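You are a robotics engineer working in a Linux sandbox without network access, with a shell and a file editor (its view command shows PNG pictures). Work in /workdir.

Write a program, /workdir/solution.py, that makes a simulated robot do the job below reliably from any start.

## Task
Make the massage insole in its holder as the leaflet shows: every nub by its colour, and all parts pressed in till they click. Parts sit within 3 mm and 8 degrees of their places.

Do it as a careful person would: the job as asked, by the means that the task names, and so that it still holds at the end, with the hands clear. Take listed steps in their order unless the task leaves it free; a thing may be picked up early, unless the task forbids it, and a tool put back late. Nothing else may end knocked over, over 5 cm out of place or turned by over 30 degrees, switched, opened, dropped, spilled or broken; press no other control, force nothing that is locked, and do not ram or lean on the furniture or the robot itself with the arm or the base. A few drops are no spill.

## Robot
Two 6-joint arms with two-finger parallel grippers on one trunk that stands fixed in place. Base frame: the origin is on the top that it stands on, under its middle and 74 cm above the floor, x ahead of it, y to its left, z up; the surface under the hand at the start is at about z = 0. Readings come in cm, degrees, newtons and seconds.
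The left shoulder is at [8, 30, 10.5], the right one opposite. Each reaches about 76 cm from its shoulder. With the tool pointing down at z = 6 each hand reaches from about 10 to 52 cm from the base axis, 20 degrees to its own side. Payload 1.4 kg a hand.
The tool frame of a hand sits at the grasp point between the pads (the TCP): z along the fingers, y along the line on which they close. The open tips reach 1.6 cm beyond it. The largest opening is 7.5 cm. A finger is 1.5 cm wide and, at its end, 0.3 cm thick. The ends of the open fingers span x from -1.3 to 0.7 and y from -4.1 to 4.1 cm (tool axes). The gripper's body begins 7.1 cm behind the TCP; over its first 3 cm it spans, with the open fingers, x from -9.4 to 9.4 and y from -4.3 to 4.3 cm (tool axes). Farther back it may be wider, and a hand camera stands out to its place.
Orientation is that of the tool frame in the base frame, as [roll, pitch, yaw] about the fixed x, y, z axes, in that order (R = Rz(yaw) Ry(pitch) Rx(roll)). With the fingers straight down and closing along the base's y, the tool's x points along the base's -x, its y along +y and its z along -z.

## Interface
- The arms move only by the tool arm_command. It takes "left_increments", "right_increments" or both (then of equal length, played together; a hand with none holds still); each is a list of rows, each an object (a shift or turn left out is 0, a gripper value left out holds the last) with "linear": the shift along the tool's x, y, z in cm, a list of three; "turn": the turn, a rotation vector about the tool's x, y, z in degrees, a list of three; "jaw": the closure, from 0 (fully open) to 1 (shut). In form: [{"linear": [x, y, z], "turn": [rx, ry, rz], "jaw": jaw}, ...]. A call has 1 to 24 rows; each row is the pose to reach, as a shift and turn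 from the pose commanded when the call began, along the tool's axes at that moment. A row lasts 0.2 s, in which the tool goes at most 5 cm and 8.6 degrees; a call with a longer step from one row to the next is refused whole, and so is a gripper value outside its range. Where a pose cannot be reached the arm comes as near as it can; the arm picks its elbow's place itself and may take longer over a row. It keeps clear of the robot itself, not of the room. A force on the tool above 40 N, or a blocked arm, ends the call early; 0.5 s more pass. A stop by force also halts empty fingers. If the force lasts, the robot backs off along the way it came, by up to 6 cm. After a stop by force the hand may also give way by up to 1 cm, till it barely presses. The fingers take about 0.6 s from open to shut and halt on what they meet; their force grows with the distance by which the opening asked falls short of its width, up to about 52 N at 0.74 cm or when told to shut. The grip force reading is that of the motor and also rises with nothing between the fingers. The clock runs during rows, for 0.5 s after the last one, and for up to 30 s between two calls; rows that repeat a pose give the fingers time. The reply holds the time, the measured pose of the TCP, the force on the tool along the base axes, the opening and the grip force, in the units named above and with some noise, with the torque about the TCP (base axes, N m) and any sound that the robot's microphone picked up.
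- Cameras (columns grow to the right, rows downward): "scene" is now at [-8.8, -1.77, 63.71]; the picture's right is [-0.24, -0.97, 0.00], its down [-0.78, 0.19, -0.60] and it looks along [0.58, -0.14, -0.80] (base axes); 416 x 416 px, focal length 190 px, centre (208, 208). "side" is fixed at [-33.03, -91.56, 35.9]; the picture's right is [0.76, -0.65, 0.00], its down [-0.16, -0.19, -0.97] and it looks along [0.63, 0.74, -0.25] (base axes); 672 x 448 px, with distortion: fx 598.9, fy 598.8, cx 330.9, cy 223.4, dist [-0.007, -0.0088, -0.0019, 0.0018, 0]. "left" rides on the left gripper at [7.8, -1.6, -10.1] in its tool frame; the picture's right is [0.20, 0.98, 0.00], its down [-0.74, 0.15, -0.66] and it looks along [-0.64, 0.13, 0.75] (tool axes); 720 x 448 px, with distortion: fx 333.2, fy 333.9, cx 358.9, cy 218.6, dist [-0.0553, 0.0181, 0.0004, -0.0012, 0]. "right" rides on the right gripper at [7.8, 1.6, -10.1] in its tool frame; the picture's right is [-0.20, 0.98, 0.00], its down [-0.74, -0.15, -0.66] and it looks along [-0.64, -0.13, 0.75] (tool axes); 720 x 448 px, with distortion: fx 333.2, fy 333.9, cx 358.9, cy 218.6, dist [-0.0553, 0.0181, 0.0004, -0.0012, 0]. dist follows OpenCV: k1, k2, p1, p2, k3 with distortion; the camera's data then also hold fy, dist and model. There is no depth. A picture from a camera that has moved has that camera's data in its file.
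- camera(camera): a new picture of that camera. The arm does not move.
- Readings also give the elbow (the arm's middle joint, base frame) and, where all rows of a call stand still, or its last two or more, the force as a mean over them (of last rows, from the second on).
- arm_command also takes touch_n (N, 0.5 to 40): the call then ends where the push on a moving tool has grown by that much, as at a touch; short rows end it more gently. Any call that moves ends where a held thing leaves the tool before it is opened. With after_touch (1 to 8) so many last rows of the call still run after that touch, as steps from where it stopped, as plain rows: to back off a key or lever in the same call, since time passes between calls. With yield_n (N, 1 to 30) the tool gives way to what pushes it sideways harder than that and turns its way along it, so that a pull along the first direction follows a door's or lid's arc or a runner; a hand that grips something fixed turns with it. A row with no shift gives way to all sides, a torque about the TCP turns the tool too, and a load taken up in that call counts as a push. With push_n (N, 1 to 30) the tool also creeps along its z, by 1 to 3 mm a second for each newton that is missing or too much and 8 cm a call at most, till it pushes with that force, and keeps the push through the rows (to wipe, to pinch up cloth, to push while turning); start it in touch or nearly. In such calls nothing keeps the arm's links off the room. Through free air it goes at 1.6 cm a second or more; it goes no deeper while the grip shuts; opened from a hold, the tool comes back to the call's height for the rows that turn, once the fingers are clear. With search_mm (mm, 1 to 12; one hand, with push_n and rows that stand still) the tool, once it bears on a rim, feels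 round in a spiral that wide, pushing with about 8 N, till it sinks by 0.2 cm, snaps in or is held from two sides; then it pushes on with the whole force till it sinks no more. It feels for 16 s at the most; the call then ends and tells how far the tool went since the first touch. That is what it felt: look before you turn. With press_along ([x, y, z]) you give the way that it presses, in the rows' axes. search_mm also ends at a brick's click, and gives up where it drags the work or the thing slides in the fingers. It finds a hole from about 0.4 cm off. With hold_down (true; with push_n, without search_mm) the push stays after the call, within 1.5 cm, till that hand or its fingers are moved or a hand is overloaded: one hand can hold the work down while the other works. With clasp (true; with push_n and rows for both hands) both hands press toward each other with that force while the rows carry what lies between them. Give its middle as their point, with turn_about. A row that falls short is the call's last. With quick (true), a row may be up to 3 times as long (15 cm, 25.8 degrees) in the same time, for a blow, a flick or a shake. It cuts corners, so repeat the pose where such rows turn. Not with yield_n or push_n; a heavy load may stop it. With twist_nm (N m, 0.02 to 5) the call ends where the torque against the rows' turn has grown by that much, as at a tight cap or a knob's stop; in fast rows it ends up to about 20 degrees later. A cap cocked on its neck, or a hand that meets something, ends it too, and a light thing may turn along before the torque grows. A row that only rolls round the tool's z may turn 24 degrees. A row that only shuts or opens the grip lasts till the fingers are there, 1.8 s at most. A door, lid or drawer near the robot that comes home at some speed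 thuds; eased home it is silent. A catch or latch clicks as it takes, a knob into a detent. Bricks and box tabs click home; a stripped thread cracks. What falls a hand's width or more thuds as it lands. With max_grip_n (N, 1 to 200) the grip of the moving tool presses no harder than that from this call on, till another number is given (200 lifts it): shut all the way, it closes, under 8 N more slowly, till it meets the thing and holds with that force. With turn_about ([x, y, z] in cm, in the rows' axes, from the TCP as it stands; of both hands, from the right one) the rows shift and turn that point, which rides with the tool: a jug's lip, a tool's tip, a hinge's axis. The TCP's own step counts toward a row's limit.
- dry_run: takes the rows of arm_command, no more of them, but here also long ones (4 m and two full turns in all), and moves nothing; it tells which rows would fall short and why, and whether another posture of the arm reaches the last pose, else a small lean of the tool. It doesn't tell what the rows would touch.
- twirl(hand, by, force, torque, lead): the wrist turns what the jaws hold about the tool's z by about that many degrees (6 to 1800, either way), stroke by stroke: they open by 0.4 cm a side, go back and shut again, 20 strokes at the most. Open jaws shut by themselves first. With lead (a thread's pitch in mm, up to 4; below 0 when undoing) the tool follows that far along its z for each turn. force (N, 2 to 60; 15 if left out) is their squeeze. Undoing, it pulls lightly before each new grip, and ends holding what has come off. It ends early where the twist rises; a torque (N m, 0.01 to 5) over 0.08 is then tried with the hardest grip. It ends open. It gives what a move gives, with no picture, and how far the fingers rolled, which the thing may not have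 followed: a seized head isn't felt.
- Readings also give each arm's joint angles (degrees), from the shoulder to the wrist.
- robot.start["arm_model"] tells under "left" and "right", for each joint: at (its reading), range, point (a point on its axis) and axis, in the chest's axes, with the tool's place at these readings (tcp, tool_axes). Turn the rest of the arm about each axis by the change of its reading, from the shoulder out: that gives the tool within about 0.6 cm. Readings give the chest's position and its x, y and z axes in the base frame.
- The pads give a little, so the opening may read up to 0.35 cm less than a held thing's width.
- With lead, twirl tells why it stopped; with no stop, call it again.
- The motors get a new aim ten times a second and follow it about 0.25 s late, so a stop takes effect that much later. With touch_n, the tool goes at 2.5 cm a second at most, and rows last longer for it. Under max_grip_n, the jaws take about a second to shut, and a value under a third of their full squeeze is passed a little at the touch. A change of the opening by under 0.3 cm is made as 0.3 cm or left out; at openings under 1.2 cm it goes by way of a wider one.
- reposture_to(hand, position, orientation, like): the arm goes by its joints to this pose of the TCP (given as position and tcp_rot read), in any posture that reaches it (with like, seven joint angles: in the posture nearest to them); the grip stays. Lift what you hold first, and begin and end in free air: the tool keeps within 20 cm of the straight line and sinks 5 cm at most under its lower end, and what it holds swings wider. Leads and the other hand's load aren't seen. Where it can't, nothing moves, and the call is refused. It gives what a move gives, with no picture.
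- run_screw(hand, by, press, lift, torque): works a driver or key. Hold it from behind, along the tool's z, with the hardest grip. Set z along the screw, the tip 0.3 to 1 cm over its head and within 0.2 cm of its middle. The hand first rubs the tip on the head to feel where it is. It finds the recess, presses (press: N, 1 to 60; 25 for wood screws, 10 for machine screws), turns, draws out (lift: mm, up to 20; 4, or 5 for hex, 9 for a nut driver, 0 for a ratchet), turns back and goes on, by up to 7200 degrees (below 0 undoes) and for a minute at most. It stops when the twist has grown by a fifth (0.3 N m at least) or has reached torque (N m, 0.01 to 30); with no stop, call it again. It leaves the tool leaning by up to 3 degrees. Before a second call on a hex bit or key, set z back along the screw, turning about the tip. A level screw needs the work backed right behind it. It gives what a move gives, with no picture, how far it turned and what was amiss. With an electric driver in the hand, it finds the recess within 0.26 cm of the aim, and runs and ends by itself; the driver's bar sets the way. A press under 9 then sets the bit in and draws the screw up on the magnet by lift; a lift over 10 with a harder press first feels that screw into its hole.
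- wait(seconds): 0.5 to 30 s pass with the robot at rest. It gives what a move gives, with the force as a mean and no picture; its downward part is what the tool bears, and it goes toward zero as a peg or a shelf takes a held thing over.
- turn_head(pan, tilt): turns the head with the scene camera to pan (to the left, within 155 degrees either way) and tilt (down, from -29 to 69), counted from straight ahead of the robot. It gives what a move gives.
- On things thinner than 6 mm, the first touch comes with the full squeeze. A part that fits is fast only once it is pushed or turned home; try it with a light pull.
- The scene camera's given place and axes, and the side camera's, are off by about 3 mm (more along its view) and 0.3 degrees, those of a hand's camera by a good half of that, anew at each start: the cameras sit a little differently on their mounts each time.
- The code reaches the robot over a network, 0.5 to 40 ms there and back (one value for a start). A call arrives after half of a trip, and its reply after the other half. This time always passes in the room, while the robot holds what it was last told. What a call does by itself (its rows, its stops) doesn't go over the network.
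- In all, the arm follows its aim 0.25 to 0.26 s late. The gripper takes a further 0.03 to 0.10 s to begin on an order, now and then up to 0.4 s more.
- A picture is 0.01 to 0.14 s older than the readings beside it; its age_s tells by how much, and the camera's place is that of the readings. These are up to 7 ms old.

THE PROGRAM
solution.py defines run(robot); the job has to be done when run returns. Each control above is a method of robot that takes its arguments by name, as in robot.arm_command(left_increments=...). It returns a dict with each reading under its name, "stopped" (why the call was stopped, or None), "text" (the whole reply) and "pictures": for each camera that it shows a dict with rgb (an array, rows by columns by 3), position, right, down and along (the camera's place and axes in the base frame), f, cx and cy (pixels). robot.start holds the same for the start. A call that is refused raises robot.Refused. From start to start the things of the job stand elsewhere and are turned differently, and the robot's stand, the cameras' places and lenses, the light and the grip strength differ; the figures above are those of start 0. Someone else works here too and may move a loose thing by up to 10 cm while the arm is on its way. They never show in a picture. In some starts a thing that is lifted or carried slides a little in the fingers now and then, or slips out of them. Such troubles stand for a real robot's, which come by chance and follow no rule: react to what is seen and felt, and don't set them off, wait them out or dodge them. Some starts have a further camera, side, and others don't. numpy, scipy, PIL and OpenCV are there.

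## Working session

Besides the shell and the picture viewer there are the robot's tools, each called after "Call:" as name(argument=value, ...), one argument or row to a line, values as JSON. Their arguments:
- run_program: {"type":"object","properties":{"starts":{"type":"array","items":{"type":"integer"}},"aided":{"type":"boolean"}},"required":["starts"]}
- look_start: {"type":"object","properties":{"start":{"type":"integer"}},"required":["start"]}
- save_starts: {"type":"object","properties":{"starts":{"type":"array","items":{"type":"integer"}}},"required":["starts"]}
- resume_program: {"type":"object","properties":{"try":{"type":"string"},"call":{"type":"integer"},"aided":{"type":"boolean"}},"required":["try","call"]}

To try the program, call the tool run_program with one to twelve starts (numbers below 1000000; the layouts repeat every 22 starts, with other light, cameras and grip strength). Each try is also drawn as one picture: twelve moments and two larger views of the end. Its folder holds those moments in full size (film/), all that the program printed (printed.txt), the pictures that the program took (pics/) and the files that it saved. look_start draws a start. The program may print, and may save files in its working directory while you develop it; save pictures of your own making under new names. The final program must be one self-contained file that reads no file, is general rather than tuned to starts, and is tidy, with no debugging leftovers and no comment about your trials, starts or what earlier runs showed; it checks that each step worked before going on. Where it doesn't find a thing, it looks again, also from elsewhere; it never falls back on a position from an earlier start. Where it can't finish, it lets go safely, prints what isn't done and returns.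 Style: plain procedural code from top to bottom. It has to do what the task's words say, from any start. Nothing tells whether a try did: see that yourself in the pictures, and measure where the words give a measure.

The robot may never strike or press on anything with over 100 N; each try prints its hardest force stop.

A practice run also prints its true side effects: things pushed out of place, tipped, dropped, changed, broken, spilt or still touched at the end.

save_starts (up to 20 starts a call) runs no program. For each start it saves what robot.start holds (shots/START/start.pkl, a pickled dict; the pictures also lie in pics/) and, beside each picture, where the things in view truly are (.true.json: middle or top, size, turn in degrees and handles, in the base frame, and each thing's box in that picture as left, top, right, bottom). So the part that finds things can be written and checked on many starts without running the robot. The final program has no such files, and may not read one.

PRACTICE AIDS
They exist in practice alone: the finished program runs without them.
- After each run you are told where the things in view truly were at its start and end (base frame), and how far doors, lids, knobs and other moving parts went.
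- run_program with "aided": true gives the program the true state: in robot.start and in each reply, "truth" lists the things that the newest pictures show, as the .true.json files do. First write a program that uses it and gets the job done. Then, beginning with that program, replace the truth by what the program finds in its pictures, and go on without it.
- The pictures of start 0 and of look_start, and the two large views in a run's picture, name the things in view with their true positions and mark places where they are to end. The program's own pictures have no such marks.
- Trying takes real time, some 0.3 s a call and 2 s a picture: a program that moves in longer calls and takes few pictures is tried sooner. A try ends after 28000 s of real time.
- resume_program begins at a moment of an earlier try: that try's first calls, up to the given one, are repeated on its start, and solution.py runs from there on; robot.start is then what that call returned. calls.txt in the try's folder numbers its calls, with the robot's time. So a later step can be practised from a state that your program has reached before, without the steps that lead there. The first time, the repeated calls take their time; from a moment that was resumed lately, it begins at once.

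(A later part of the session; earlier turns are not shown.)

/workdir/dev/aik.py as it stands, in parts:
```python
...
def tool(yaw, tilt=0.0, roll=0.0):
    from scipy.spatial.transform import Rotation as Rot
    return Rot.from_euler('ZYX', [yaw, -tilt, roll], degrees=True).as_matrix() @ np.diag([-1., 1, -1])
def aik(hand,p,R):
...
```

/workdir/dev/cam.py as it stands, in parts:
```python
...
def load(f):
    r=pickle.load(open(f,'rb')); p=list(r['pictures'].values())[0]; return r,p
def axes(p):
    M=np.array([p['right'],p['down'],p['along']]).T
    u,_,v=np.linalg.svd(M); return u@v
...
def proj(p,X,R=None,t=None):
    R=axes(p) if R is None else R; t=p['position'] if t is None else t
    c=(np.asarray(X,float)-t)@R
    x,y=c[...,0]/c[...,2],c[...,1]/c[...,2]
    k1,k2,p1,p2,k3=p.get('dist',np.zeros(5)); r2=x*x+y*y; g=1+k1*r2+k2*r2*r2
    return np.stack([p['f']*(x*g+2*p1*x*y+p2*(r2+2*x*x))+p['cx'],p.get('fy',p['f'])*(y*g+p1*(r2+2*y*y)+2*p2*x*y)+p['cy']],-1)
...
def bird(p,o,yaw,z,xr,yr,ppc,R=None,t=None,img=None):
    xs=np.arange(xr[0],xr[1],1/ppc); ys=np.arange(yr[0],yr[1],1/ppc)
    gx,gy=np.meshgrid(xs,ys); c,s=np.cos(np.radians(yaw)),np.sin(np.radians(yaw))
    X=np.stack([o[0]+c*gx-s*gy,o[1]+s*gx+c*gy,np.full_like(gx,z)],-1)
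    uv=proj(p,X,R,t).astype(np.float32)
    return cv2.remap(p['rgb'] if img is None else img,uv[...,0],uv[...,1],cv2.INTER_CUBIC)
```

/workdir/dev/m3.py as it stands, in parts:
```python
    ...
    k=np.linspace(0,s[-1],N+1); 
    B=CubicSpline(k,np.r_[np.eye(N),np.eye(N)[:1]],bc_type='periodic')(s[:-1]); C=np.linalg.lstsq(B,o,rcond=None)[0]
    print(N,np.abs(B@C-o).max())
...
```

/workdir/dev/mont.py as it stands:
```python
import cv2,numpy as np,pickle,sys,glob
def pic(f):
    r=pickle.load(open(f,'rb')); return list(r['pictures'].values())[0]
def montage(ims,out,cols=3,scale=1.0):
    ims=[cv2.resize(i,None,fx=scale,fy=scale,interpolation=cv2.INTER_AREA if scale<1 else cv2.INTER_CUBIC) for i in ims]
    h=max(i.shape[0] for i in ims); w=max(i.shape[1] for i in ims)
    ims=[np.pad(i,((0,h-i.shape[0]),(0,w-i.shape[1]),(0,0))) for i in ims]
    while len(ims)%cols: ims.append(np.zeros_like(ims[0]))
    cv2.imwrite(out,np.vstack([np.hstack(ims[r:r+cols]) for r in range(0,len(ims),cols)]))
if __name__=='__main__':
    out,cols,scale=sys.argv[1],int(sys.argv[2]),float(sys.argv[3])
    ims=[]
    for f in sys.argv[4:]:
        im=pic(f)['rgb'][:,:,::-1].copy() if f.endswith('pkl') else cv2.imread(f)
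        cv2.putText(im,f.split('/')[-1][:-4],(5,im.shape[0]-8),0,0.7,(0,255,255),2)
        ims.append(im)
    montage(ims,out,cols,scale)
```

View /workdir/tmp/a.png

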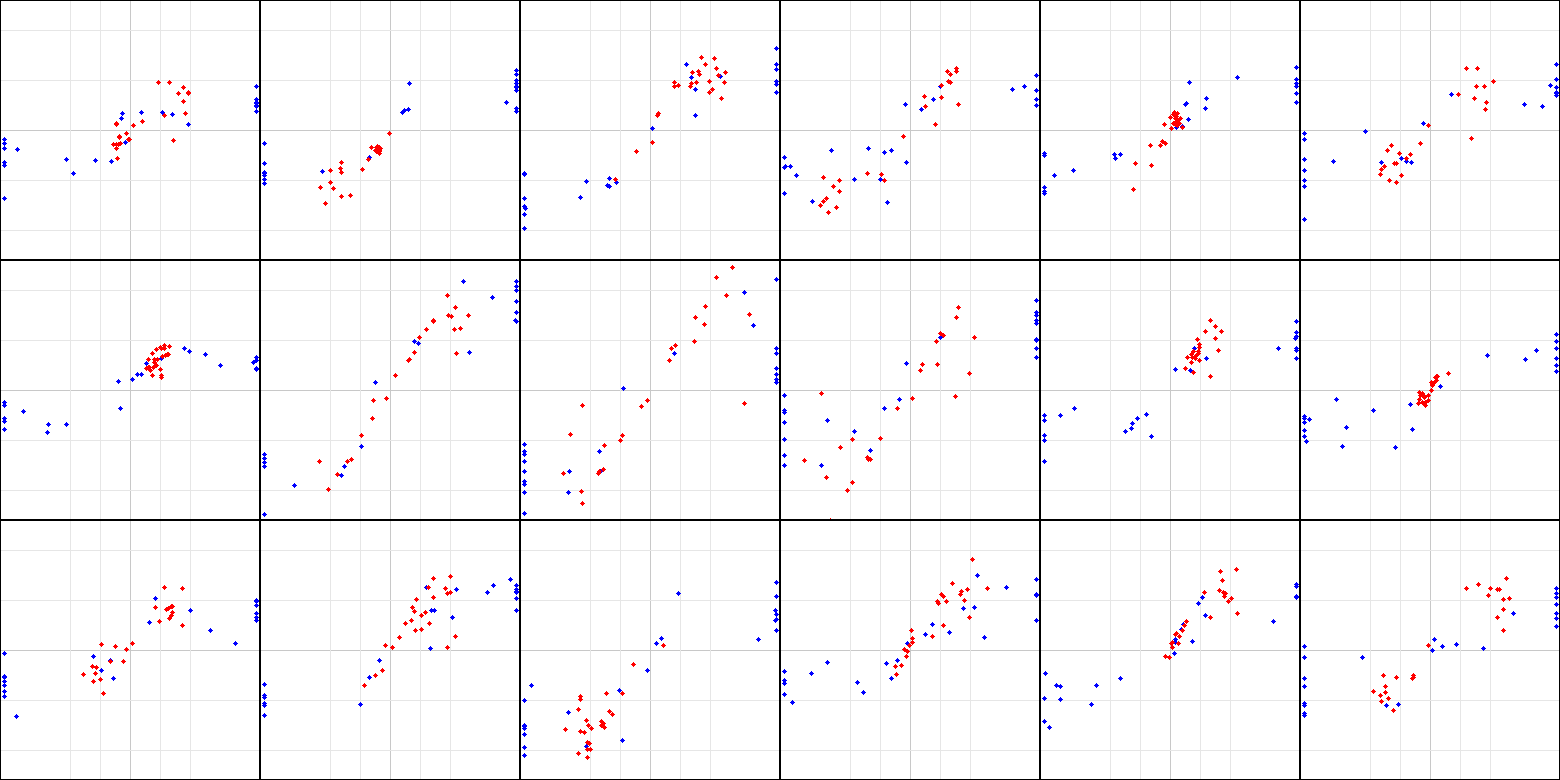

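```bash
cd /workdir/dev; cat > fit0.py <<'EOF'
from cam import *
from scipy.interpolate import CubicSpline
from scipy.ndimage import gaussian_filter1d
def T4(R=np.eye(3),t=(0,0,0)):
    T=np.eye(4); T[:3,:3]=R; T[:3,3]=t; return T
def flat(x,y,z,yaw): return T4(Rot.from_euler('z',yaw,degrees=True).as_matrix(),(x,y,z))
def app(T,P): return P@T[:3,:3].T+T[:3,3]
def loop(C,n):
    s=CubicSpline(np.arange(len(C)+1),np.r_[C,C[:1]],bc_type='periodic'); u=np.arange(n)*len(C)/n
    t=s(u,1); return np.c_[s(u),np.zeros(n)],np.c_[t/np.linalg.norm(t,axis=1)[:,None],np.zeros(n)]
def ring(c,r,n,half=0):
    a=-(np.arange(n)+.5)*2*np.pi/n
    return np.c_[c[0]+r*np.cos(a)+half*np.sign(np.cos(a)),c[1]+r*np.sin(a),0*a],np.c_[np.sin(a),-np.cos(a),0*a]
def gmask(p):
    m=np.ones((448,720),np.uint8); cv2.fillPoly(m,[np.array([(330,150),(395,150),(500,310),(570,448),(160,448),(215,320)])],0); return m
def edges(p,img,P,Tg,T,w,ridge=False,mask=None):
    uv=proj(p,app(T,P)); t=proj(p,app(T,P+.05*Tg))-uv; t/=np.linalg.norm(t,axis=1)[:,None]
    n=np.c_[-t[:,1],t[:,0]]
    s=np.arange(-w-3,w+3.1,.5)
    prof=sum(cv2.remap(img,(uv[:,0,None]+n[:,0,None]*s+k*t[:,0,None]).astype(np.float32),(uv[:,1,None]+n[:,1,None]*s+k*t[:,1,None]).astype(np.float32),cv2.INTER_LINEAR,borderMode=cv2.BORDER_REPLICATE) for k in(-1,0,1))/3
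    r=-gaussian_filter1d(prof,3,order=2,axis=1)*12 if ridge else -gaussian_filter1d(prof,2,order=1,axis=1)*4
    k=(r*np.exp(-.5*(s/(w*1.2))**2)*(abs(s)<=w)).argmax(1).clip(1,len(s)-2); i=np.arange(len(k))
    for _ in range(2): k=(k+(r[i,k+1]>r[i,k])*1-(r[i,k-1]>r[i,k])*1).clip(1,len(s)-2)
    a,b,c=r[i,k-1],r[i,k],r[i,k+1]; d=s[k]+.5*np.clip(.5*(a-c)/np.minimum(a-2*b+c,-1e-6),-1,1)
    ok=(uv[:,0]>4)&(uv[:,0]<715)&(uv[:,1]>4)&(uv[:,1]<443)&((app(T,P)-p['position'])@p['along']>3)
    ok&=np.linalg.norm(((app(T,P)-p['position'])@axes(p))[:,:2],axis=1)<1.5*((app(T,P)-p['position'])@p['along'])
    if mask is not None: ok[ok]&=mask[uv[ok,1].astype(int),uv[ok,0].astype(int)]>0
    return uv,n,d,b,ok
def move(T,x): return T4(Rot.from_rotvec(x[3:],degrees=True).as_matrix()@T[:3,:3],T[:3,3]+x[:3])
def fit(p,img,P,Tg,T,sig,ws=(14,10,7,5,3,2,2),ridge=False,mask=None):
    T0=T; x=np.zeros(6)
    for w in ws:
        T=move(T0,x); uv,n,d,b,ok=edges(p,img,P,Tg,T,w,ridge,mask)
        g=ok&(b>0.03)
        J=np.stack([((proj(p,app(move(T0,x+e*.01),P))-uv)*n).sum(1)/.01 for e in np.eye(6)],1)[g]; dx=np.zeros(6)
        for k in range(6):
            r=d[g]-J@dx; wt=np.minimum(b[g]/.1,1)/(1+(r/(w*.2+.1))**2)**2/(w*.25)**2
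            dx=np.linalg.solve((J.T*wt)@J+np.diag(1/np.square(sig)),(J.T*wt)@d[g]-x/np.square(sig))
        x+=dx
    r=d[g]-J@dx
    return move(T0,x),dict(n=ok.sum(),inl=(abs(r)<1).sum(),rms=np.sqrt(np.median(r**2)),uv=uv,n_=n,d=d,g=g,ok=ok,cov=np.linalg.inv((J.T*wt)@J+np.diag(1/np.square(sig))))
def lum(p): return np.log(p['rgb'].astype(np.float32).mean(2)+10)
def coarse(p,img,P,Tg,T,ridge,mask):
    best=None
    if ridge: R=cv2.GaussianBlur(np.maximum(cv2.GaussianBlur(img,(0,0),1)-cv2.GaussianBlur(img,(0,0),4),0),(0,0),2)
    else: R=cv2.GaussianBlur(img,(0,0),1.5)
    N=np.c_[Tg[:,1],-Tg[:,0],Tg[:,2]]
    def val(Q):
        uv=proj(p,Q); ok=(uv[:,0]>0)&(uv[:,0]<719)&(uv[:,1]>0)&(uv[:,1]<447); uv=uv.clip(0,[719,447]).astype(int); ok&=mask[uv[:,1],uv[:,0]]>0
        return R[uv[:,1],uv[:,0]],ok
    for a in np.arange(-4,4.1,2):
        for dx in np.arange(-2,2.1,.33):
            for dy in np.arange(-2,2.1,.33):
                U=move(T,np.array([dx,dy,0,0,0,a]))
                if ridge: v,ok=val(app(U,P)); s=np.minimum(v,.15)[ok].sum()
                else: (v,ok),(v2,ok2)=val(app(U,P-.25*N)),val(app(U,P+.25*N)); s=np.minimum(v-v2,.5)[ok&ok2].sum()
                if best is None or s>best[0]: best=(s,U)
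    return best[1]
EOF
cat > m4.py <<'EOF'
from fit0 import *
from mont import montage
np.set_printoptions(linewidth=200,precision=2,suppress=True)
F=np.load('footmodel.npz'); C,H=F['C'],F['H']
def footmodel(C,H,rr=.31,rh=.615,sl=(1.09,.425)):
    parts=[loop(C,168)]+[ring(H[k],rr,8) for k in range(12) if k not in(0,2)]+[ring(H[0],rh,14),ring(H[2],sl[1],16,sl[0])]
    return np.concatenate([a for a,b in parts]),np.concatenate([b for a,b in parts])
out=[]
ims=[]
for f in sorted(glob.glob('../runs/004_start*/foot_*.pkl')+glob.glob('../runs/004_start*/hold_*.pkl')):
    r,p=load(f); hold='hold' in f
    t={t['name']:t for t in r['truth']}['insole holder' if hold else 'moulded footbed']
    T=flat(*t['centre'][:2],2.0 if hold else 2.5,t['yaw']+90); Tt=T
    P,Tg=footmodel(C,H)
    if hold: P,Tg=P[:168],Tg[:168]; P=P+.1*np.c_[Tg[:,1],-Tg[:,0],Tg[:,2]]
    img=lum(p); m=gmask(p)
    T=coarse(p,img,P,Tg,T,hold,m)
    T,q=fit(p,img,P,Tg,T,[3,3,1,3,3,5],ridge=hold,mask=m)
    print(f[-24:-4],q['n'],q['inl'],q['rms'].round(2),T[:3,3]-Tt[:3,3],Rot.from_matrix(T[:3,:3]@Tt[:3,:3].T).as_rotvec(degrees=True),np.sqrt(np.diag(q['cov'])))
    out.append((f,T,Tt,q))
    if hold: ims.append(bird(p,(0,0),0,0,(-16,16),(-8,8),12,T[:3,:3].T@axes(p),T[:3,:3].T@(p['position']-T[:3,3]))[::-1,:,::-1])
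pickle.dump(out,open('fits.pkl','wb')); montage(ims,'../tmp/a.png',4)
EOF
time python3 m4.py
```

```text
_start0/foot_left_00 176 176 0.16 [ 0.92 -1.21  0.4 ] [-1.92 -1.33  2.33] [0.02 0.01 0.04 0.28 0.18 0.08]
_start0/foot_left_01 113 113 0.06 [ 0.27 -1.33  0.14] [-2.58 -1.11  2.23] [0.01 0.01 0.03 0.64 0.33 0.06]
_start0/foot_left_02 123 123 0.08 [ 0.19 -1.38  0.48] [-3.24 -1.09  2.1 ] [0.02 0.   0.03 0.51 0.29 0.05]
_start0/foot_left_03 218 218 0.09 [ 0.47 -1.1   0.33] [-3.01 -1.01  2.67] [0.01 0.01 0.02 0.16 0.1  0.05]
_start0/foot_left_04 133 133 0.12 [ 0.02 -1.46  0.34] [-3.32 -0.64  2.27] [0.02 0.01 0.03 0.49 0.27 0.07]
_start0/foot_left_05 230 229 0.17 [-0.44 -1.25  0.17] [-2.4  -0.42  2.17] [0.01 0.01 0.01 0.18 0.09 0.05]
_start0/foot_left_06 214 199 0.11 [-0.56 -1.27  0.08] [-2.5  -0.53  2.29] [0.01 0.   0.01 0.15 0.06 0.04]
_start0/foot_left_07 220 206 0.13 [-0.29 -1.14  0.47] [-2.73 -0.1   2.32] [0.01 0.01 0.01 0.09 0.05 0.04]
_start0/foot_left_08 116 116 0.14 [-0.05 -1.38  0.77] [-3.6  -0.46  1.96] [0.02 0.01 0.02 0.2  0.11 0.06]
start0/hold_right_20 92 89 0.1 [ 1.79 -0.94 -0.5 ] [ 2.28 -4.78 -1.41] [0.11 0.02 0.07 1.04 0.4  0.09]
start0/hold_right_21 82 82 0.07 [ 1.81 -0.69 -0.7 ] [-1.27 -3.42 -2.67] [0.06 0.01 0.05 1.19 0.63 0.08]
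start0/hold_right_22 103 93 0.08 [ 1.31 -0.45 -0.81] [-2.05 -3.47 -2.61] [0.07 0.02 0.08 0.54 0.24 0.13]
start0/hold_right_23 90 89 0.08 [ 1.4  -0.38 -0.15] [-0.74 -2.54 -3.41] [0.06 0.01 0.04 0.34 0.17 0.1 ]
start0/hold_right_24 84 84 0.09 [ 1.58 -0.46 -0.06] [ 0.89 -3.43 -2.85] [0.03 0.01 0.01 0.48 0.27 0.06]
_start3/foot_left_00 132 112 0.11 [ 0.38 -0.76 -0.12] [-1.33  0.13  1.65] [0.02 0.01 0.05 0.7  0.43 0.08]
_start3/foot_left_01 108 101 0.11 [ 0.35 -0.47 -0.22] [-1.53  0.04  1.88] [0.02 0.01 0.04 0.96 0.59 0.08]
_start3/foot_left_02 124 119 0.14 [ 0.45 -0.59 -0.02] [-1.54 -0.59  1.07] [0.02 0.   0.03 0.65 0.34 0.06]
_start3/foot_left_03 215 197 0.16 [ 0.38 -0.42 -0.12] [-1.45  0.04  2.  ] [0.01 0.01 0.02 0.17 0.11 0.07]
_start3/foot_left_04 136 113 0.19 [ 0.12 -0.76 -0.01] [-0.43  0.18  1.17] [0.03 0.01 0.04 0.61 0.27 0.08]
_start3/foot_left_05 228 174 0.31 [ 0.07 -0.74 -0.3 ] [-2.42  0.5   1.25] [0.01 0.01 0.02 0.23 0.12 0.06]
_start3/foot_left_06 217 172 0.33 [-0.1  -0.68 -0.42] [-2.34  0.11  1.56] [0.01 0.   0.01 0.17 0.08 0.04]
_start3/foot_left_07 224 177 0.32 [ 0.15 -0.61 -0.1 ] [-1.93 -0.19  1.58] [0.01 0.01 0.01 0.11 0.07 0.06]
_start3/foot_left_08 126 107 0.16 [ 0.43 -0.45  0.17] [-1.93 -0.4   1.13] [0.02 0.01 0.02 0.26 0.12 0.06]
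_start3/hold_left_09 85 85 0.07 [ 0.37 -1.78 -1.27] [-3.17 -0.46  1.13] [0.04 0.01 0.07 1.19 0.54 0.14]
_start3/hold_left_10 83 83 0.05 [ 0.35 -1.98 -1.03] [ 0.04 -1.45  1.94] [0.07 0.01 0.06 0.97 0.33 0.09]
_start3/hold_left_11 140 130 0.21 [-0.51 -1.92 -0.5 ] [2.79 0.54 1.46] [0.02 0.01 0.02 0.19 0.18 0.08]
_start3/hold_left_12 130 109 0.21 [-0.27 -1.84 -0.3 ] [1.29 0.53 1.66] [0.02 0.01 0.01 0.13 0.13 0.08]
_start3/hold_left_13 88 81 0.09 [ 0.37 -2.   -0.28] [-1.01 -0.26  1.84] [0.09 0.03 0.05 0.6  0.18 0.12]
start3/hold_right_25 99 99 0.08 [ 1.14 -2.93 -1.52] [-2.99  0.69 -2.38] [0.04 0.01 0.05 0.57 0.26 0.09]
start3/hold_right_26 127 119 0.12 [ 1.01 -2.58 -1.22] [-2.11  1.93 -2.28] [0.05 0.03 0.08 0.32 0.35 0.26]
start3/hold_right_27 126 22 0.27 [-0.21 -2.   -0.4 ] [ 0.55 -1.33  1.87] [0.29 0.12 0.16 0.9  2.33 1.59]
start3/hold_right_28 134 25 1.09 [1.28 2.46 0.05] [-0.89  0.93 -2.61] [0.15 0.24 0.21 0.98 1.33 2.29]
start3/hold_right_29 103 40 0.21 [ 0.34 -2.12 -0.46] [ 2.07 -0.94 -3.12] [0.51 0.08 0.35 1.08 0.74 0.37]
real	0m30.616s
user	0m22.821s
sys	0m0.940s
```

View /workdir/tmp/a.png

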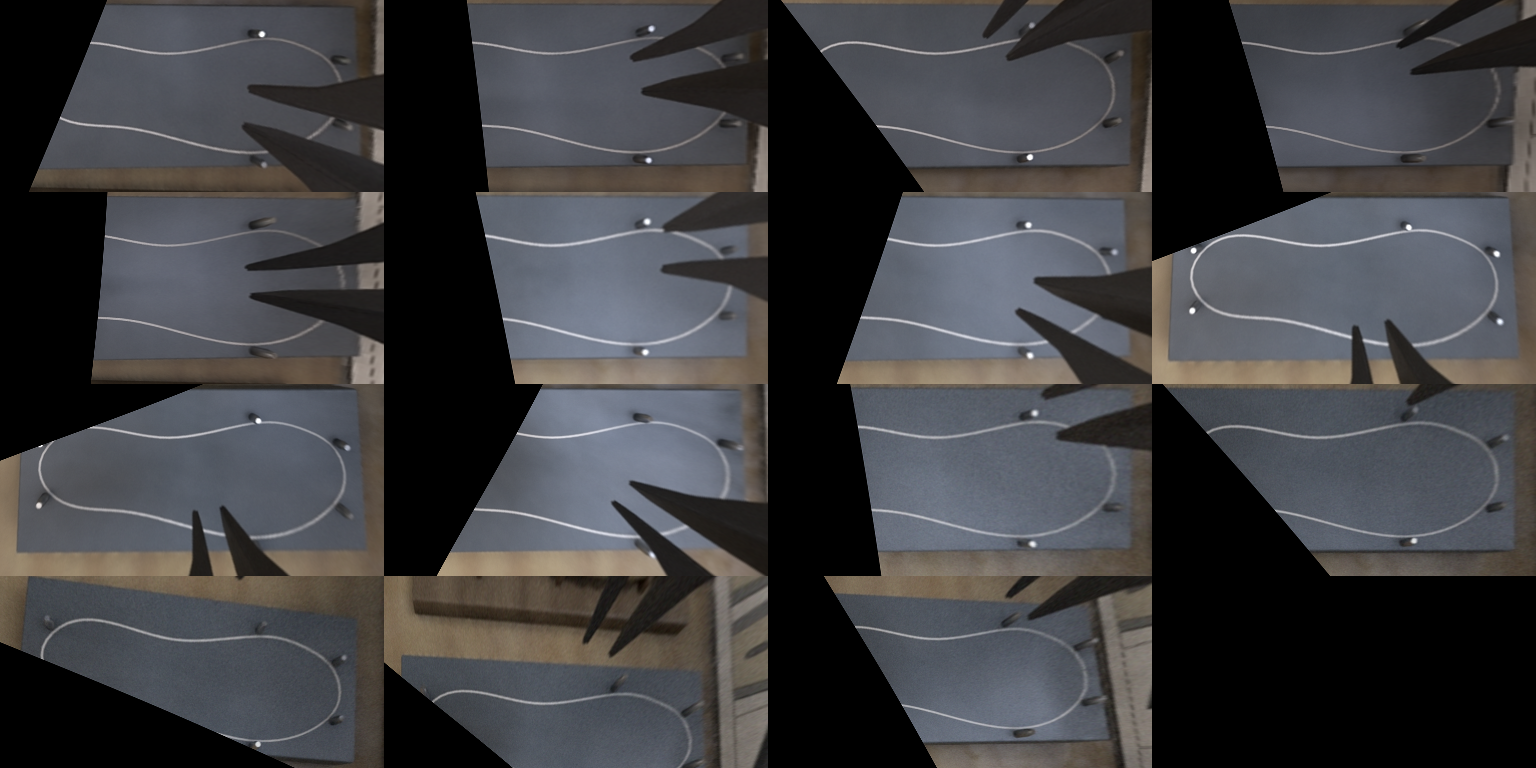

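```bash
cd /workdir/dev; python3 - <<'EOF'
s=open('fit0.py').read()
s=s.replace("    r=-gaussian_filter1d(prof,3,order=2","    prof=prof/(prof.max(1,keepdims=True)+10)\n    r=-gaussian_filter1d(prof,3,order=2")
s=s.replace("def lum(p): return np.log(p['rgb'].astype(np.float32).mean(2)+10)","def lum(p): return p['rgb'].astype(np.float32).mean(2)")
s=s.replace("    best=None\n    if ridge","    best=None; img=np.log(img+10)\n    if ridge").replace("for dy in np.arange(-2,2.1,.33)","for dy in np.arange(-4,2.1,.33)")
open('fit0.py','w').write(s)
EOF
cat > m5.py <<'EOF'
from fit0 import *
from mont import montage
import sys
np.set_printoptions(linewidth=200,precision=2,suppress=True)
F=np.load('footmodel.npz'); C,H=F['C'],F['H']
def cat(parts): return np.concatenate([a for a,b in parts]),np.concatenate([b for a,b in parts])
def footmodel(z):
    C=z[:56].reshape(-1,2); H=z[56:80].reshape(-1,2); rr,rh,sl0,sl1=z[80:]
    return cat([loop(C,168)]+[ring(H[k],rr,8) for k in range(12) if k not in(0,2)]+[ring(H[0],rh,14),ring(H[2],sl1,16,sl0)])
def holdmodel(z): return loop(z.reshape(-1,2),168)
res={}
for hold in (False,True):
    model=holdmodel if hold else footmodel
    z=(res[False][0][:56]*1.01) if hold else np.r_[C.ravel(),H.ravel(),.31,.615,1.09,.425]
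    z0=z.copy(); V=[]
    fs=sorted(glob.glob('../runs/004_start*/hold_*.pkl')+glob.glob('../runs/004_start*/finger1.pkl')[:1]*0) if hold else sorted(glob.glob('../runs/004_start*/foot_*.pkl'))
    for f in fs:
        r,p=load(f); t={t['name']:t for t in r['truth']}['insole holder' if hold else 'moulded footbed']
        Tt=flat(*t['centre'][:2],2.0 if hold else 2.5,t['yaw']+90); P,Tg=model(z); img=lum(p); m=gmask(p)
        T=coarse(p,img,P,Tg,Tt,hold,m); T,q=fit(p,img,P,Tg,T,[3,3,1,3,3,5],ridge=hold,mask=m)
        V.append(dict(f=f,p=p,img=img,m=m,T=T,Tt=Tt))
    for it in range(10):
        nz=len(z); A=np.zeros((nz+6*len(V),)*2); B=np.zeros(len(A)); P,Tg=model(z); dP=[(model(z+e*1e-3)[0]-P)/1e-3 for e in np.eye(nz)]; allr=[]
        for i,v in enumerate(V):
            p=v['p']; T=v['T']; uv,n,d,b,ok=edges(p,v['img'],P,Tg,T,4 if it<4 else 2,hold,v['m']); g=ok&(b>.03)
            J=np.zeros((len(P),len(A)))
            G=np.stack([((proj(p,app(T,P+e*.01))-uv)*n).sum(1)/.01 for e in np.eye(3)],1)
            J[:,:nz]=np.stack([(G*q).sum(1) for q in dP],1)
            J[:,nz+6*i:nz+6*i+6]=np.stack([((proj(p,app(move(T,e*.01),P))-uv)*n).sum(1)/.01 for e in np.eye(6)],1)
            w=g/(1+(d/(1 if it<4 else .3))**2)**2/.2**2; A+=(J.T*w)@J; B+=(J.T*w)@d; v['d']=d[g]
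            A[nz+6*i:nz+6*i+6,nz+6*i:nz+6*i+6]+=np.eye(6)*.1
        A[:nz,:nz]+=np.eye(nz)*4; B[:nz]-=(z-z0)*4
        x=np.linalg.solve(A,B); z=z+x[:nz]
        for i,v in enumerate(V): v['T']=move(v['T'],x[nz+6*i:nz+6*i+6])
    for v in V: print(v['f'][-24:-4],len(v['d']),(abs(v['d'])<.5).sum(),np.median(abs(v['d'])).round(2),v['T'][:3,3]-v['Tt'][:3,3],Rot.from_matrix(v['T'][:3,:3]@v['Tt'][:3,:3].T).as_rotvec(degrees=True))
    P,_=model(z); print(P[:168].min(0),P[:168].max(0),z[56:])
    res[hold]=(z,[(v['f'],v['T'],v['Tt']) for v in V])
st=[]
for v in V:
    p=v['p']; T=v['T']; a=(p,(0,0),0,0,(-16,16),(-8,8),40,T[:3,:3].T@axes(p),T[:3,:3].T@(p['position']-T[:3,3]))
    b=bird(*a).astype(np.float32); ok=bird(*a,v['m']*255)>250; b/=np.median(b[280:360,500:800][ok[280:360,500:800]]); b[~ok]=np.nan; st.append(b)
M=np.nan_to_num(np.nanmedian(st,0)*120).clip(0,255).astype(np.uint8); cv2.imwrite('../tmp/holdmean.png',M[::-1,:,::-1])
pickle.dump(res,open('models.pkl','wb'))
EOF
time python3 m5.py 2>&1 | grep -v -i warn
```

```text
_start0/foot_left_00 176 176 0.05 [ 0.97 -1.23  0.35] [-2.29 -1.38  2.45]
_start0/foot_left_01 113 113 0.07 [ 0.28 -1.33  0.15] [-2.9  -1.06  2.41]
_start0/foot_left_02 124 120 0.08 [ 0.19 -1.39  0.5 ] [-3.47 -0.99  2.32]
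_start0/foot_left_03 218 218 0.08 [ 0.49 -1.11  0.34] [-3.15 -1.01  2.86]
_start0/foot_left_04 133 133 0.06 [ 0.04 -1.47  0.33] [-3.25 -0.59  2.41]
_start0/foot_left_05 230 230 0.06 [-0.42 -1.26  0.17] [-2.46 -0.44  2.36]
_start0/foot_left_06 215 211 0.09 [-0.53 -1.28  0.08] [-2.62 -0.49  2.48]
_start0/foot_left_07 220 218 0.08 [-0.27 -1.14  0.47] [-2.75 -0.11  2.54]
_start0/foot_left_08 117 117 0.06 [-0.03 -1.39  0.76] [-3.7  -0.41  2.07]
_start3/foot_left_00 133 127 0.06 [ 0.39 -0.76 -0.18] [-1.6  -0.16  1.74]
_start3/foot_left_01 107 107 0.06 [ 0.34 -0.47 -0.25] [-2.19  0.09  1.97]
_start3/foot_left_02 125 124 0.07 [ 0.45 -0.6  -0.04] [-2.09 -0.37  1.2 ]
_start3/foot_left_03 214 214 0.09 [ 0.38 -0.41 -0.17] [-1.79 -0.2   1.96]
_start3/foot_left_04 135 129 0.08 [ 0.29 -0.82 -0.22] [-2.8  -0.12  1.46]
_start3/foot_left_05 229 218 0.12 [ 0.02 -0.79 -0.36] [-2.24 -0.07  1.54]
_start3/foot_left_06 218 218 0.08 [-0.12 -0.71 -0.43] [-2.01 -0.04  1.7 ]
_start3/foot_left_07 224 220 0.1 [ 0.13 -0.65 -0.13] [-1.98 -0.31  1.77]
_start3/foot_left_08 125 125 0.07 [ 0.45 -0.48  0.14] [-2.01 -0.42  1.25]
[-12.66  -4.64   0.  ] [12.61  4.61  0.  ] [-9.9   1.01 -6.4   0.76 -2.5   0.1   1.8  -0.21  4.81 -0.18  7.82  0.09  4.33  2.78  7.53  3.09 10.63  1.75 10.42 -1.27  7.31 -2.93  4.1  -3.13  0.31  0.62  1.1   0.41]
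start0/hold_right_20 91 89 0.02 [ 1.48 -0.8  -0.05] [-0.28 -2.6  -1.97]
start0/hold_right_21 81 81 0.03 [ 1.34 -0.76 -0.08] [-0.31 -2.17 -2.29]
start0/hold_right_22 102 101 0.03 [ 1.05 -0.65 -0.3 ] [-1.   -2.01 -1.9 ]
start0/hold_right_23 88 88 0.04 [ 1.02 -0.55  0.19] [-0.19 -1.72 -2.83]
start0/hold_right_24 83 83 0.04 [ 1.06 -0.47  0.32] [ 0.64 -2.25 -2.66]
_start3/hold_left_09 84 84 0.02 [-0.   -1.8  -0.49] [-2.5   1.37  1.34]
_start3/hold_left_10 81 81 0.02 [ 0.12 -1.84 -0.49] [-2.5   1.3   1.55]
_start3/hold_left_11 139 139 0.02 [-0.42 -1.93 -0.59] [-2.2   1.22  1.44]
_start3/hold_left_12 130 128 0.03 [-0.17 -1.87 -0.37] [-2.42  1.04  1.6 ]
_start3/hold_left_13 87 85 0.02 [ 0.25 -1.82 -0.03] [-2.54  0.92  1.36]
start3/hold_right_25 97 97 0.04 [ 0.63 -2.94 -0.77] [-2.43  2.24 -2.03]
start3/hold_right_26 126 126 0.04 [ 0.56 -2.73 -0.7 ] [-2.09  2.82 -2.15]
start3/hold_right_27 118 116 0.04 [ 0.29 -2.72 -0.61] [-2.4   3.18 -2.1 ]
start3/hold_right_28 83 54 0.19 [-0.07 -3.04 -0.41] [ 0.77 -2.96 -8.68]
start3/hold_right_29 73 42 0.36 [-0.44 -3.29  0.18] [ 1.29  0.27 -3.21]
[-12.85  -4.64   0.  ] [12.78  4.63  0.  ] []
real	1m1.269s
user	0m50.521s
sys	0m4.600s
```

View /workdir/tmp/holdmean.png

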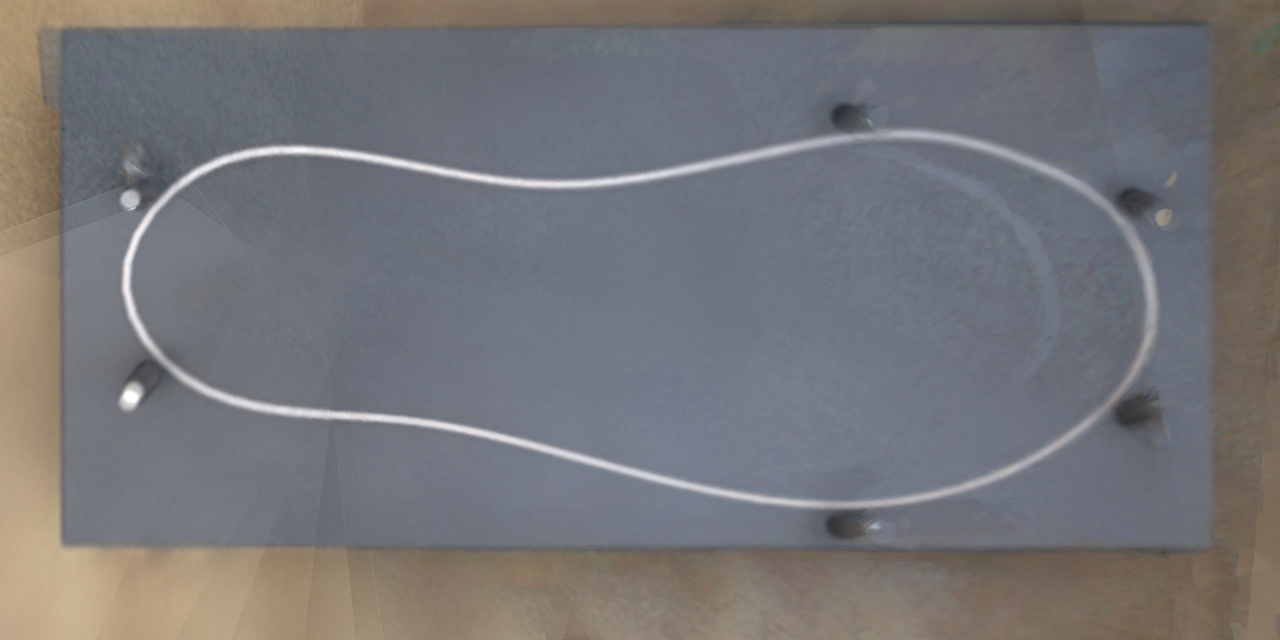

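```bash
cd /workdir/dev; cat > m6.py <<'EOF'
from fit0 import *
np.set_printoptions(linewidth=200,precision=2,suppress=True)
res=pickle.load(open('models.pkl','rb'))
def cat(parts): return np.concatenate([a for a,b in parts]),np.concatenate([b for a,b in parts])
def model(z,hold):
    C=z[:56].reshape(-1,2); H=z[56:80].reshape(-1,2); rr,rh,sl0,sl1,off=z[80:]
    if hold:
        P,Tg=loop(C,168); return P+off*np.c_[Tg[:,1],-Tg[:,0],Tg[:,2]],Tg
    return cat([loop(C,168)]+[ring(H[k],rr,8) for k in range(12) if k not in(0,2)]+[ring(H[0],rh,14),ring(H[2],sl1,16,sl0)])
z=np.r_[res[False][0],0]; z0=z.copy(); V=[]
for hold in (False,True):
    for f,T,Tt in res[hold][1]:
        r,p=load(f); img=lum(p); m=gmask(p); P,Tg=model(z,hold)
        if f[-6:-4] in('28','29'): T=move(Tt,np.array([.3,-2.7,-.3,-2.2,1.5,-2.1]))
        T,q=fit(p,img,P,Tg,T,[3,3,1,3,3,5],ridge=hold,mask=m)
        V.append(dict(f=f,p=p,img=img,m=m,T=T,Tt=Tt,hold=hold))
for it in range(8):
    nz=len(z); A=np.zeros((nz+6*len(V),)*2); B=np.zeros(len(A)); MM={}
    for hold in (False,True):
        P,Tg=model(z,hold); MM[hold]=P,Tg,[(model(z+e*1e-3,hold)[0]-P)/1e-3 for e in np.eye(nz)]
    for i,v in enumerate(V):
        P,Tg,dP=MM[v['hold']]
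        p=v['p']; T=v['T']; uv,n,d,b,ok=edges(p,v['img'],P,Tg,T,2,v['hold'],v['m']); g=ok&(b>.03)
        J=np.zeros((len(P),len(A)))
        G=np.stack([((proj(p,app(T,P+e*.01))-uv)*n).sum(1)/.01 for e in np.eye(3)],1)
        J[:,:nz]=np.stack([(G*q).sum(1) for q in dP],1)
        J[:,nz+6*i:nz+6*i+6]=np.stack([((proj(p,app(move(T,e*.01),P))-uv)*n).sum(1)/.01 for e in np.eye(6)],1)
        w=g/(1+(d/(1 if it<3 else .3))**2)**2/(.07 if v['hold'] else .15)**2; A+=(J.T*w)@J; B+=(J.T*w)@d; v['d']=d[g]
        A[nz+6*i:nz+6*i+6,nz+6*i:nz+6*i+6]+=np.eye(6)*.1
    A[:nz,:nz]+=np.eye(nz)*4; B[:nz]-=(z-z0)*4
    x=np.linalg.solve(A,B); z=z+x[:nz]
    for i,v in enumerate(V): v['T']=move(v['T'],x[nz+6*i:nz+6*i+6])
for v in V: print(v['f'][-24:-4],len(v['d']),(abs(v['d'])<.5).sum(),np.median(abs(v['d'])).round(2),v['T'][:3,3]-v['Tt'][:3,3],Rot.from_matrix(v['T'][:3,:3]@v['Tt'][:3,:3].T).as_rotvec(degrees=True))
P,_=model(z,False); print(P[:168].min(0),P[:168].max(0),z[56:])
st=[]
for v in V:
    if not v['hold']: continue
    p=v['p']; T=v['T']; a=(p,(0,0),0,0,(-16,16),(-8,8),40,T[:3,:3].T@axes(p),T[:3,:3].T@(p['position']-T[:3,3]))
    b=bird(*a).astype(np.float32); ok=bird(*a,v['m']*255)>250; b/=np.median(b[280:360,500:800][ok[280:360,500:800]]); b[~ok]=np.nan; st.append(b)
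M=np.nan_to_num(np.nanmedian(st,0)*120).clip(0,255)
g=M[...,2]-M[...,0]
for x in (150,400,700,1100):
    d=np.abs(np.gradient(gaussian_filter1d(g[:,x-20:x+20].mean(1),1.5))); print('x',x,(d[60:130].argmax()+60)/40-8,(d[580:635].argmax()+580)/40-8)
for y in (150,300,450,580):
    d=np.abs(np.gradient(gaussian_filter1d(g[y-15:y+15].mean(0),1.5))); print('y',y,(d[30:100].argmax()+30)/40-16,(d[1180:1240].argmax()+1180)/40-16)
pickle.dump((z,[(v['f'],v['T'],v['Tt']) for v in V]),open('model2.pkl','wb'))
EOF
time python3 m6.py 2>&1 | grep -v -i "warn\|nanmed"
```

```text
_start0/foot_left_00 178 178 0.06 [ 0.99 -1.21  0.4 ] [-2.26 -1.39  2.44]
_start0/foot_left_01 113 113 0.07 [ 0.3  -1.33  0.19] [-2.82 -1.07  2.4 ]
_start0/foot_left_02 123 119 0.09 [ 0.21 -1.39  0.53] [-3.37 -1.03  2.31]
_start0/foot_left_03 219 219 0.08 [ 0.5  -1.13  0.39] [-3.14 -1.    2.85]
_start0/foot_left_04 133 133 0.06 [ 0.06 -1.45  0.38] [-3.19 -0.55  2.39]
_start0/foot_left_05 230 230 0.05 [-0.39 -1.24  0.21] [-2.43 -0.44  2.34]
_start0/foot_left_06 213 210 0.1 [-0.5  -1.26  0.11] [-2.58 -0.51  2.47]
_start0/foot_left_07 220 219 0.08 [-0.24 -1.12  0.5 ] [-2.75 -0.12  2.52]
_start0/foot_left_08 118 118 0.06 [-0.03 -1.38  0.78] [-3.66 -0.38  2.04]
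_start3/foot_left_00 132 126 0.06 [ 0.4  -0.76 -0.13] [-1.56 -0.2   1.73]
_start3/foot_left_01 108 108 0.06 [ 0.36 -0.47 -0.21] [-2.17  0.07  1.96]
_start3/foot_left_02 124 123 0.07 [ 0.46 -0.6  -0.  ] [-2.01 -0.4   1.19]
_start3/foot_left_03 215 215 0.09 [ 0.4  -0.42 -0.12] [-1.79 -0.19  1.95]
_start3/foot_left_04 134 130 0.09 [ 0.3  -0.8  -0.17] [-2.7  -0.1   1.44]
_start3/foot_left_05 227 218 0.12 [ 0.05 -0.76 -0.31] [-2.2  -0.09  1.53]
_start3/foot_left_06 217 217 0.09 [-0.09 -0.7  -0.39] [-2.   -0.04  1.68]
_start3/foot_left_07 222 218 0.1 [ 0.16 -0.62 -0.1 ] [-1.97 -0.31  1.76]
_start3/foot_left_08 126 126 0.07 [ 0.46 -0.46  0.16] [-1.96 -0.4   1.23]
start0/hold_right_20 88 88 0.02 [ 1.12 -0.65  0.47] [-0.27 -2.54 -1.85]
start0/hold_right_21 80 80 0.02 [ 0.99 -0.8   0.39] [-0.45 -2.07 -2.15]
start0/hold_right_22 102 101 0.03 [ 0.83 -0.81  0.15] [-0.97 -1.97 -1.75]
start0/hold_right_23 86 86 0.03 [ 0.71 -0.67  0.47] [-0.21 -1.68 -2.67]
start0/hold_right_24 82 82 0.03 [ 0.72 -0.47  0.58] [ 0.55 -2.2  -2.52]
_start3/hold_left_09 82 82 0.02 [-0.26 -1.82  0.1 ] [-2.66  1.48  1.48]
_start3/hold_left_10 81 81 0.02 [-0.1  -1.72  0.04] [-2.61  1.31  1.69]
_start3/hold_left_11 139 138 0.03 [-0.46 -1.69 -0.07] [-2.25  1.27  1.55]
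_start3/hold_left_12 129 127 0.04 [-0.21 -1.6   0.02] [-2.45  1.1   1.71]
_start3/hold_left_13 87 85 0.02 [ 0.05 -1.63  0.27] [-2.59  0.95  1.49]
start3/hold_right_25 96 96 0.04 [ 0.28 -2.95 -0.24] [-2.39  2.26 -1.89]
start3/hold_right_26 128 128 0.04 [ 0.33 -2.89 -0.23] [-2.06  2.87 -2.  ]
start3/hold_right_27 119 117 0.04 [ 0.22 -2.92 -0.14] [-2.31  3.18 -1.98]
start3/hold_right_28 132 128 0.04 [ 0.46 -2.51 -0.72] [-1.72  3.47 -1.86]
start3/hold_right_29 113 113 0.04 [ 0.39 -2.36 -0.72] [-1.81  2.9  -1.67]
[-12.68  -4.64   0.  ] [12.55  4.6   0.  ] [-9.91  1.   -6.42  0.76 -2.53  0.09  1.76 -0.21  4.76 -0.18  7.77  0.09  4.28  2.78  7.48  3.08 10.57  1.74 10.36 -1.27  7.26 -2.92  4.06 -3.12  0.31  0.62  1.1   0.41 -0.09]
x 150 -5.525 7.15
x 400 -5.575 7.15
x 700 -5.7 7.199999999999999
x 1100 -5.675 7.25
y 150 -14.175 13.725000000000001
y 300 -14.175 14.0
y 450 -14.175 13.975000000000001
y 580 -14.175 13.825
real	0m25.959s
user	0m20.500s
sys	0m5.081s
```

```bash
cd /workdir/dev; cat > k2.py <<'EOF'
from fit0 import *
from aik import aik
from scipy.optimize import least_squares
np.set_printoptions(linewidth=200,precision=2,suppress=True)
MOUNT={}
for hand in('left','right'):
    Rs=[];ts=[]
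    for i in range(20):
        s=pickle.load(open(f'../shots/{i}/start.pkl','rb')); m=s['arm_model'][hand]; p=s['pictures'][hand]
        R=np.array(m['tool_axes']).T; Rs.append(R.T@axes(p)); ts.append(R.T@(p['position']-np.array(m['tcp'])-[0,0,10.5]))
    if __name__=='__main__': print(hand,np.mean(ts,0).round(3).tolist(),np.std(ts,0),np.mean(Rs,0).round(4).tolist(),np.std(Rs,0).max())
    u,_,v=np.linalg.svd(np.mean(Rs,0)); MOUNT[hand]=T4(u@v,np.mean(ts,0))
def rx(ax,a): return T4(Rot.from_rotvec(np.array(ax,float)*a,degrees=True).as_matrix())
def tr(*t): return T4(t=t)
def fk(hand,q):
    s=1 if hand=='left' else -1
    T=tr(6,30*s,10.5)@rx([0,0,-s],q[0]); Js=[T]
    T=T@tr(2,0,0)@rx([0,1,0],q[1]); Js.append(T)
    T=T@tr(0,0,26.4)@rx([0,1,0],q[2]-13.76); Js.append(T)
    T=T@tr(0,0,25.22)@rx([0,1,0],q[3]+13.76); Js.append(T)
    T=T@tr(0,0,7.48)@rx([-s,0,0],q[4]-90); Js.append(T)
    T=T@rx([0,0,-s],q[5])@tr(4.4,0,16.5)
    return T,Js
if __name__=='__main__':
  z,V=pickle.load(open('model2.pkl','rb'))
  for st,hand in(('start0','left'),('start3','left')):
    D=[]
    for f,T,Tt in V:
        if st in f and hand in f:
            r,p=load(f); Cr=T4(axes(p),p['position']); tool=Cr@np.linalg.inv(MOUNT[hand]); q=aik(hand,tool[:3,3],tool[:3,:3])[0]
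            assert abs(fk(hand,q)[0]-tool).max()<.02,(fk(hand,q)[0],tool)
            D.append((q,np.linalg.inv(T)@Cr,Tt,int('hold' in f)))
    for flex in (0,1):
        def res(x,prior=True):
            e=[]
            for q,Coc,Tt,k in D:
                _,Js=fk(hand,q); P=fk(hand,q)[0][:3,3]; U=Js[4][:3,3]; rad=Js[0][:3,0]
                g=np.array([0,(U-Js[1][:3,3])@rad/40,(U-Js[2][:3,3])@rad/25,(P-Js[3][:3,3])@rad/15,0,0])
                C=fk(hand,q+x[:6]+flex*g*np.r_[0,x[20:23],0,0])[0]@MOUNT[hand]@move(np.eye(4),x[6:12])
                O=move(Tt,np.array([*x[12+4*k:14+4*k],0,0,0,x[14+4*k]])); M=Coc.copy(); M[:3,3]*=1+x[15+4*k]/100
                M=O@M; dR=M[:3,:3]@C[:3,:3].T
                e.append(np.r_[(M[:3,3]+M[:3,:3]@[0,-1,13]-C[:3,3]-C[:3,:3]@[0,-1,13])*10,Rot.from_matrix(dR).as_rotvec(degrees=True)*4])
            if not prior: return np.array(e)/[10,10,10,4,4,4]
            return np.r_[np.ravel(e),x[:6]/3,x[6:12]/.18,x[12:20]/[.3,.3,2,1,.3,1,2,1],x[20:23]/1]
        s=least_squares(res,np.zeros(23)); print(st,hand,'off',s.x[:6],'mount',s.x[6:12],'obj',s.x[12:20],'flex',s.x[20:]); print('  rms',res(s.x,False).std(0))
    print(res(s.x,False))
EOF
python3 k2.py
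```

```text
left [7.762, -1.619, -10.147] [0.03 0.04 0.01] [[0.203, -0.7383, -0.6432], [0.9792, 0.1531, 0.1334], [0.0, -0.6569, 0.754]] 0.0009273852132866809
right [7.779, 1.609, -10.005] [0.04 0.03 0.02] [[-0.2028, -0.7383, -0.6433], [0.9792, -0.153, -0.1331], [-0.0002, -0.6569, 0.754]] 0.0009265143465842493
start0 left off [-0.12  0.11  0.85  1.43  1.35 -2.77] mount [ 0.15 -0.12 -0.14 -0.04  0.1   0.06] obj [-0.5   0.46 -0.04 -0.24  0.    0.    0.    0.  ] flex [0. 0. 0.]
  rms [0.06 0.07 0.05 0.19 0.14 0.2 ]
start0 left off [-0.12  0.49  0.15  1.65  1.36 -2.73] mount [ 0.15 -0.16 -0.12 -0.04  0.09  0.06] obj [-0.46  0.42 -0.   -0.11  0.    0.    0.    0.  ] flex [-0.3   0.34  0.25]
  rms [0.06 0.07 0.05 0.18 0.12 0.2 ]
[[-0.07 -0.14  0.08 -0.25 -0.05  0.12]
 [ 0.09  0.03  0.1   0.18  0.02  0.19]
 [ 0.04  0.07 -0.05 -0.05  0.26  0.01]
 [-0.08 -0.07 -0.02  0.2  -0.15 -0.31]
 [-0.04 -0.04 -0.03  0.36 -0.1   0.1 ]
 [ 0.03 -0.02 -0.03 -0.19 -0.09  0.26]
 [ 0.03  0.08 -0.02 -0.05  0.04  0.13]
 [-0.03 -0.02 -0.03  0.02 -0.11 -0.24]
 [ 0.09  0.07 -0.   -0.03  0.   -0.26]]
start3 left off [ 0.84  0.06  0.2   0.53  2.18 -0.49] mount [ 0.1  -0.05 -0.21 -0.05 -0.01 -0.03] obj [-0.11  0.18  0.5  -0.5  -0.13 -0.78  0.52  0.18] flex [0. 0. 0.]
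  rms [0.04 0.07 0.04 0.42 0.16 0.22]
start3 left off [ 0.78 -0.87 -0.45  0.93  2.2  -0.5 ] mount [ 0.1  -0.14 -0.14 -0.05 -0.02 -0.04] obj [-0.18  0.22  0.55 -0.2  -0.18 -0.68  0.57  0.11] flex [1.07 0.47 0.56]
  rms [0.04 0.07 0.04 0.37 0.17 0.22]
[[-0.02  0.14 -0.04 -0.68  0.06  0.06]
 [-0.06 -0.11  0.04 -0.08 -0.3  -0.16]
 [ 0.04  0.03 -0.04 -0.31  0.14  0.12]
 [ 0.01  0.01  0.01 -0.54 -0.06 -0.28]
 [-0.01 -0.11  0.02  0.46 -0.1   0.21]
 [-0.01 -0.08  0.01 -0.04  0.08  0.26]
 [ 0.02  0.08  0.05 -0.23  0.13  0.17]
 [ 0.02  0.03  0.03 -0.26  0.01 -0.08]
 [ 0.02 -0.02 -0.03 -0.26 -0.13 -0.3 ]
 [ 0.03 -0.01 -0.08  0.49 -0.44  0.22]
 [-0.09 -0.05  0.01  0.47 -0.29 -0.01]
 [ 0.07  0.02  0.05  0.21 -0.23  0.29]
 [ 0.01 -0.    0.05  0.32 -0.11 -0.11]
 [-0.    0.05 -0.08  0.31 -0.08 -0.41]]
```

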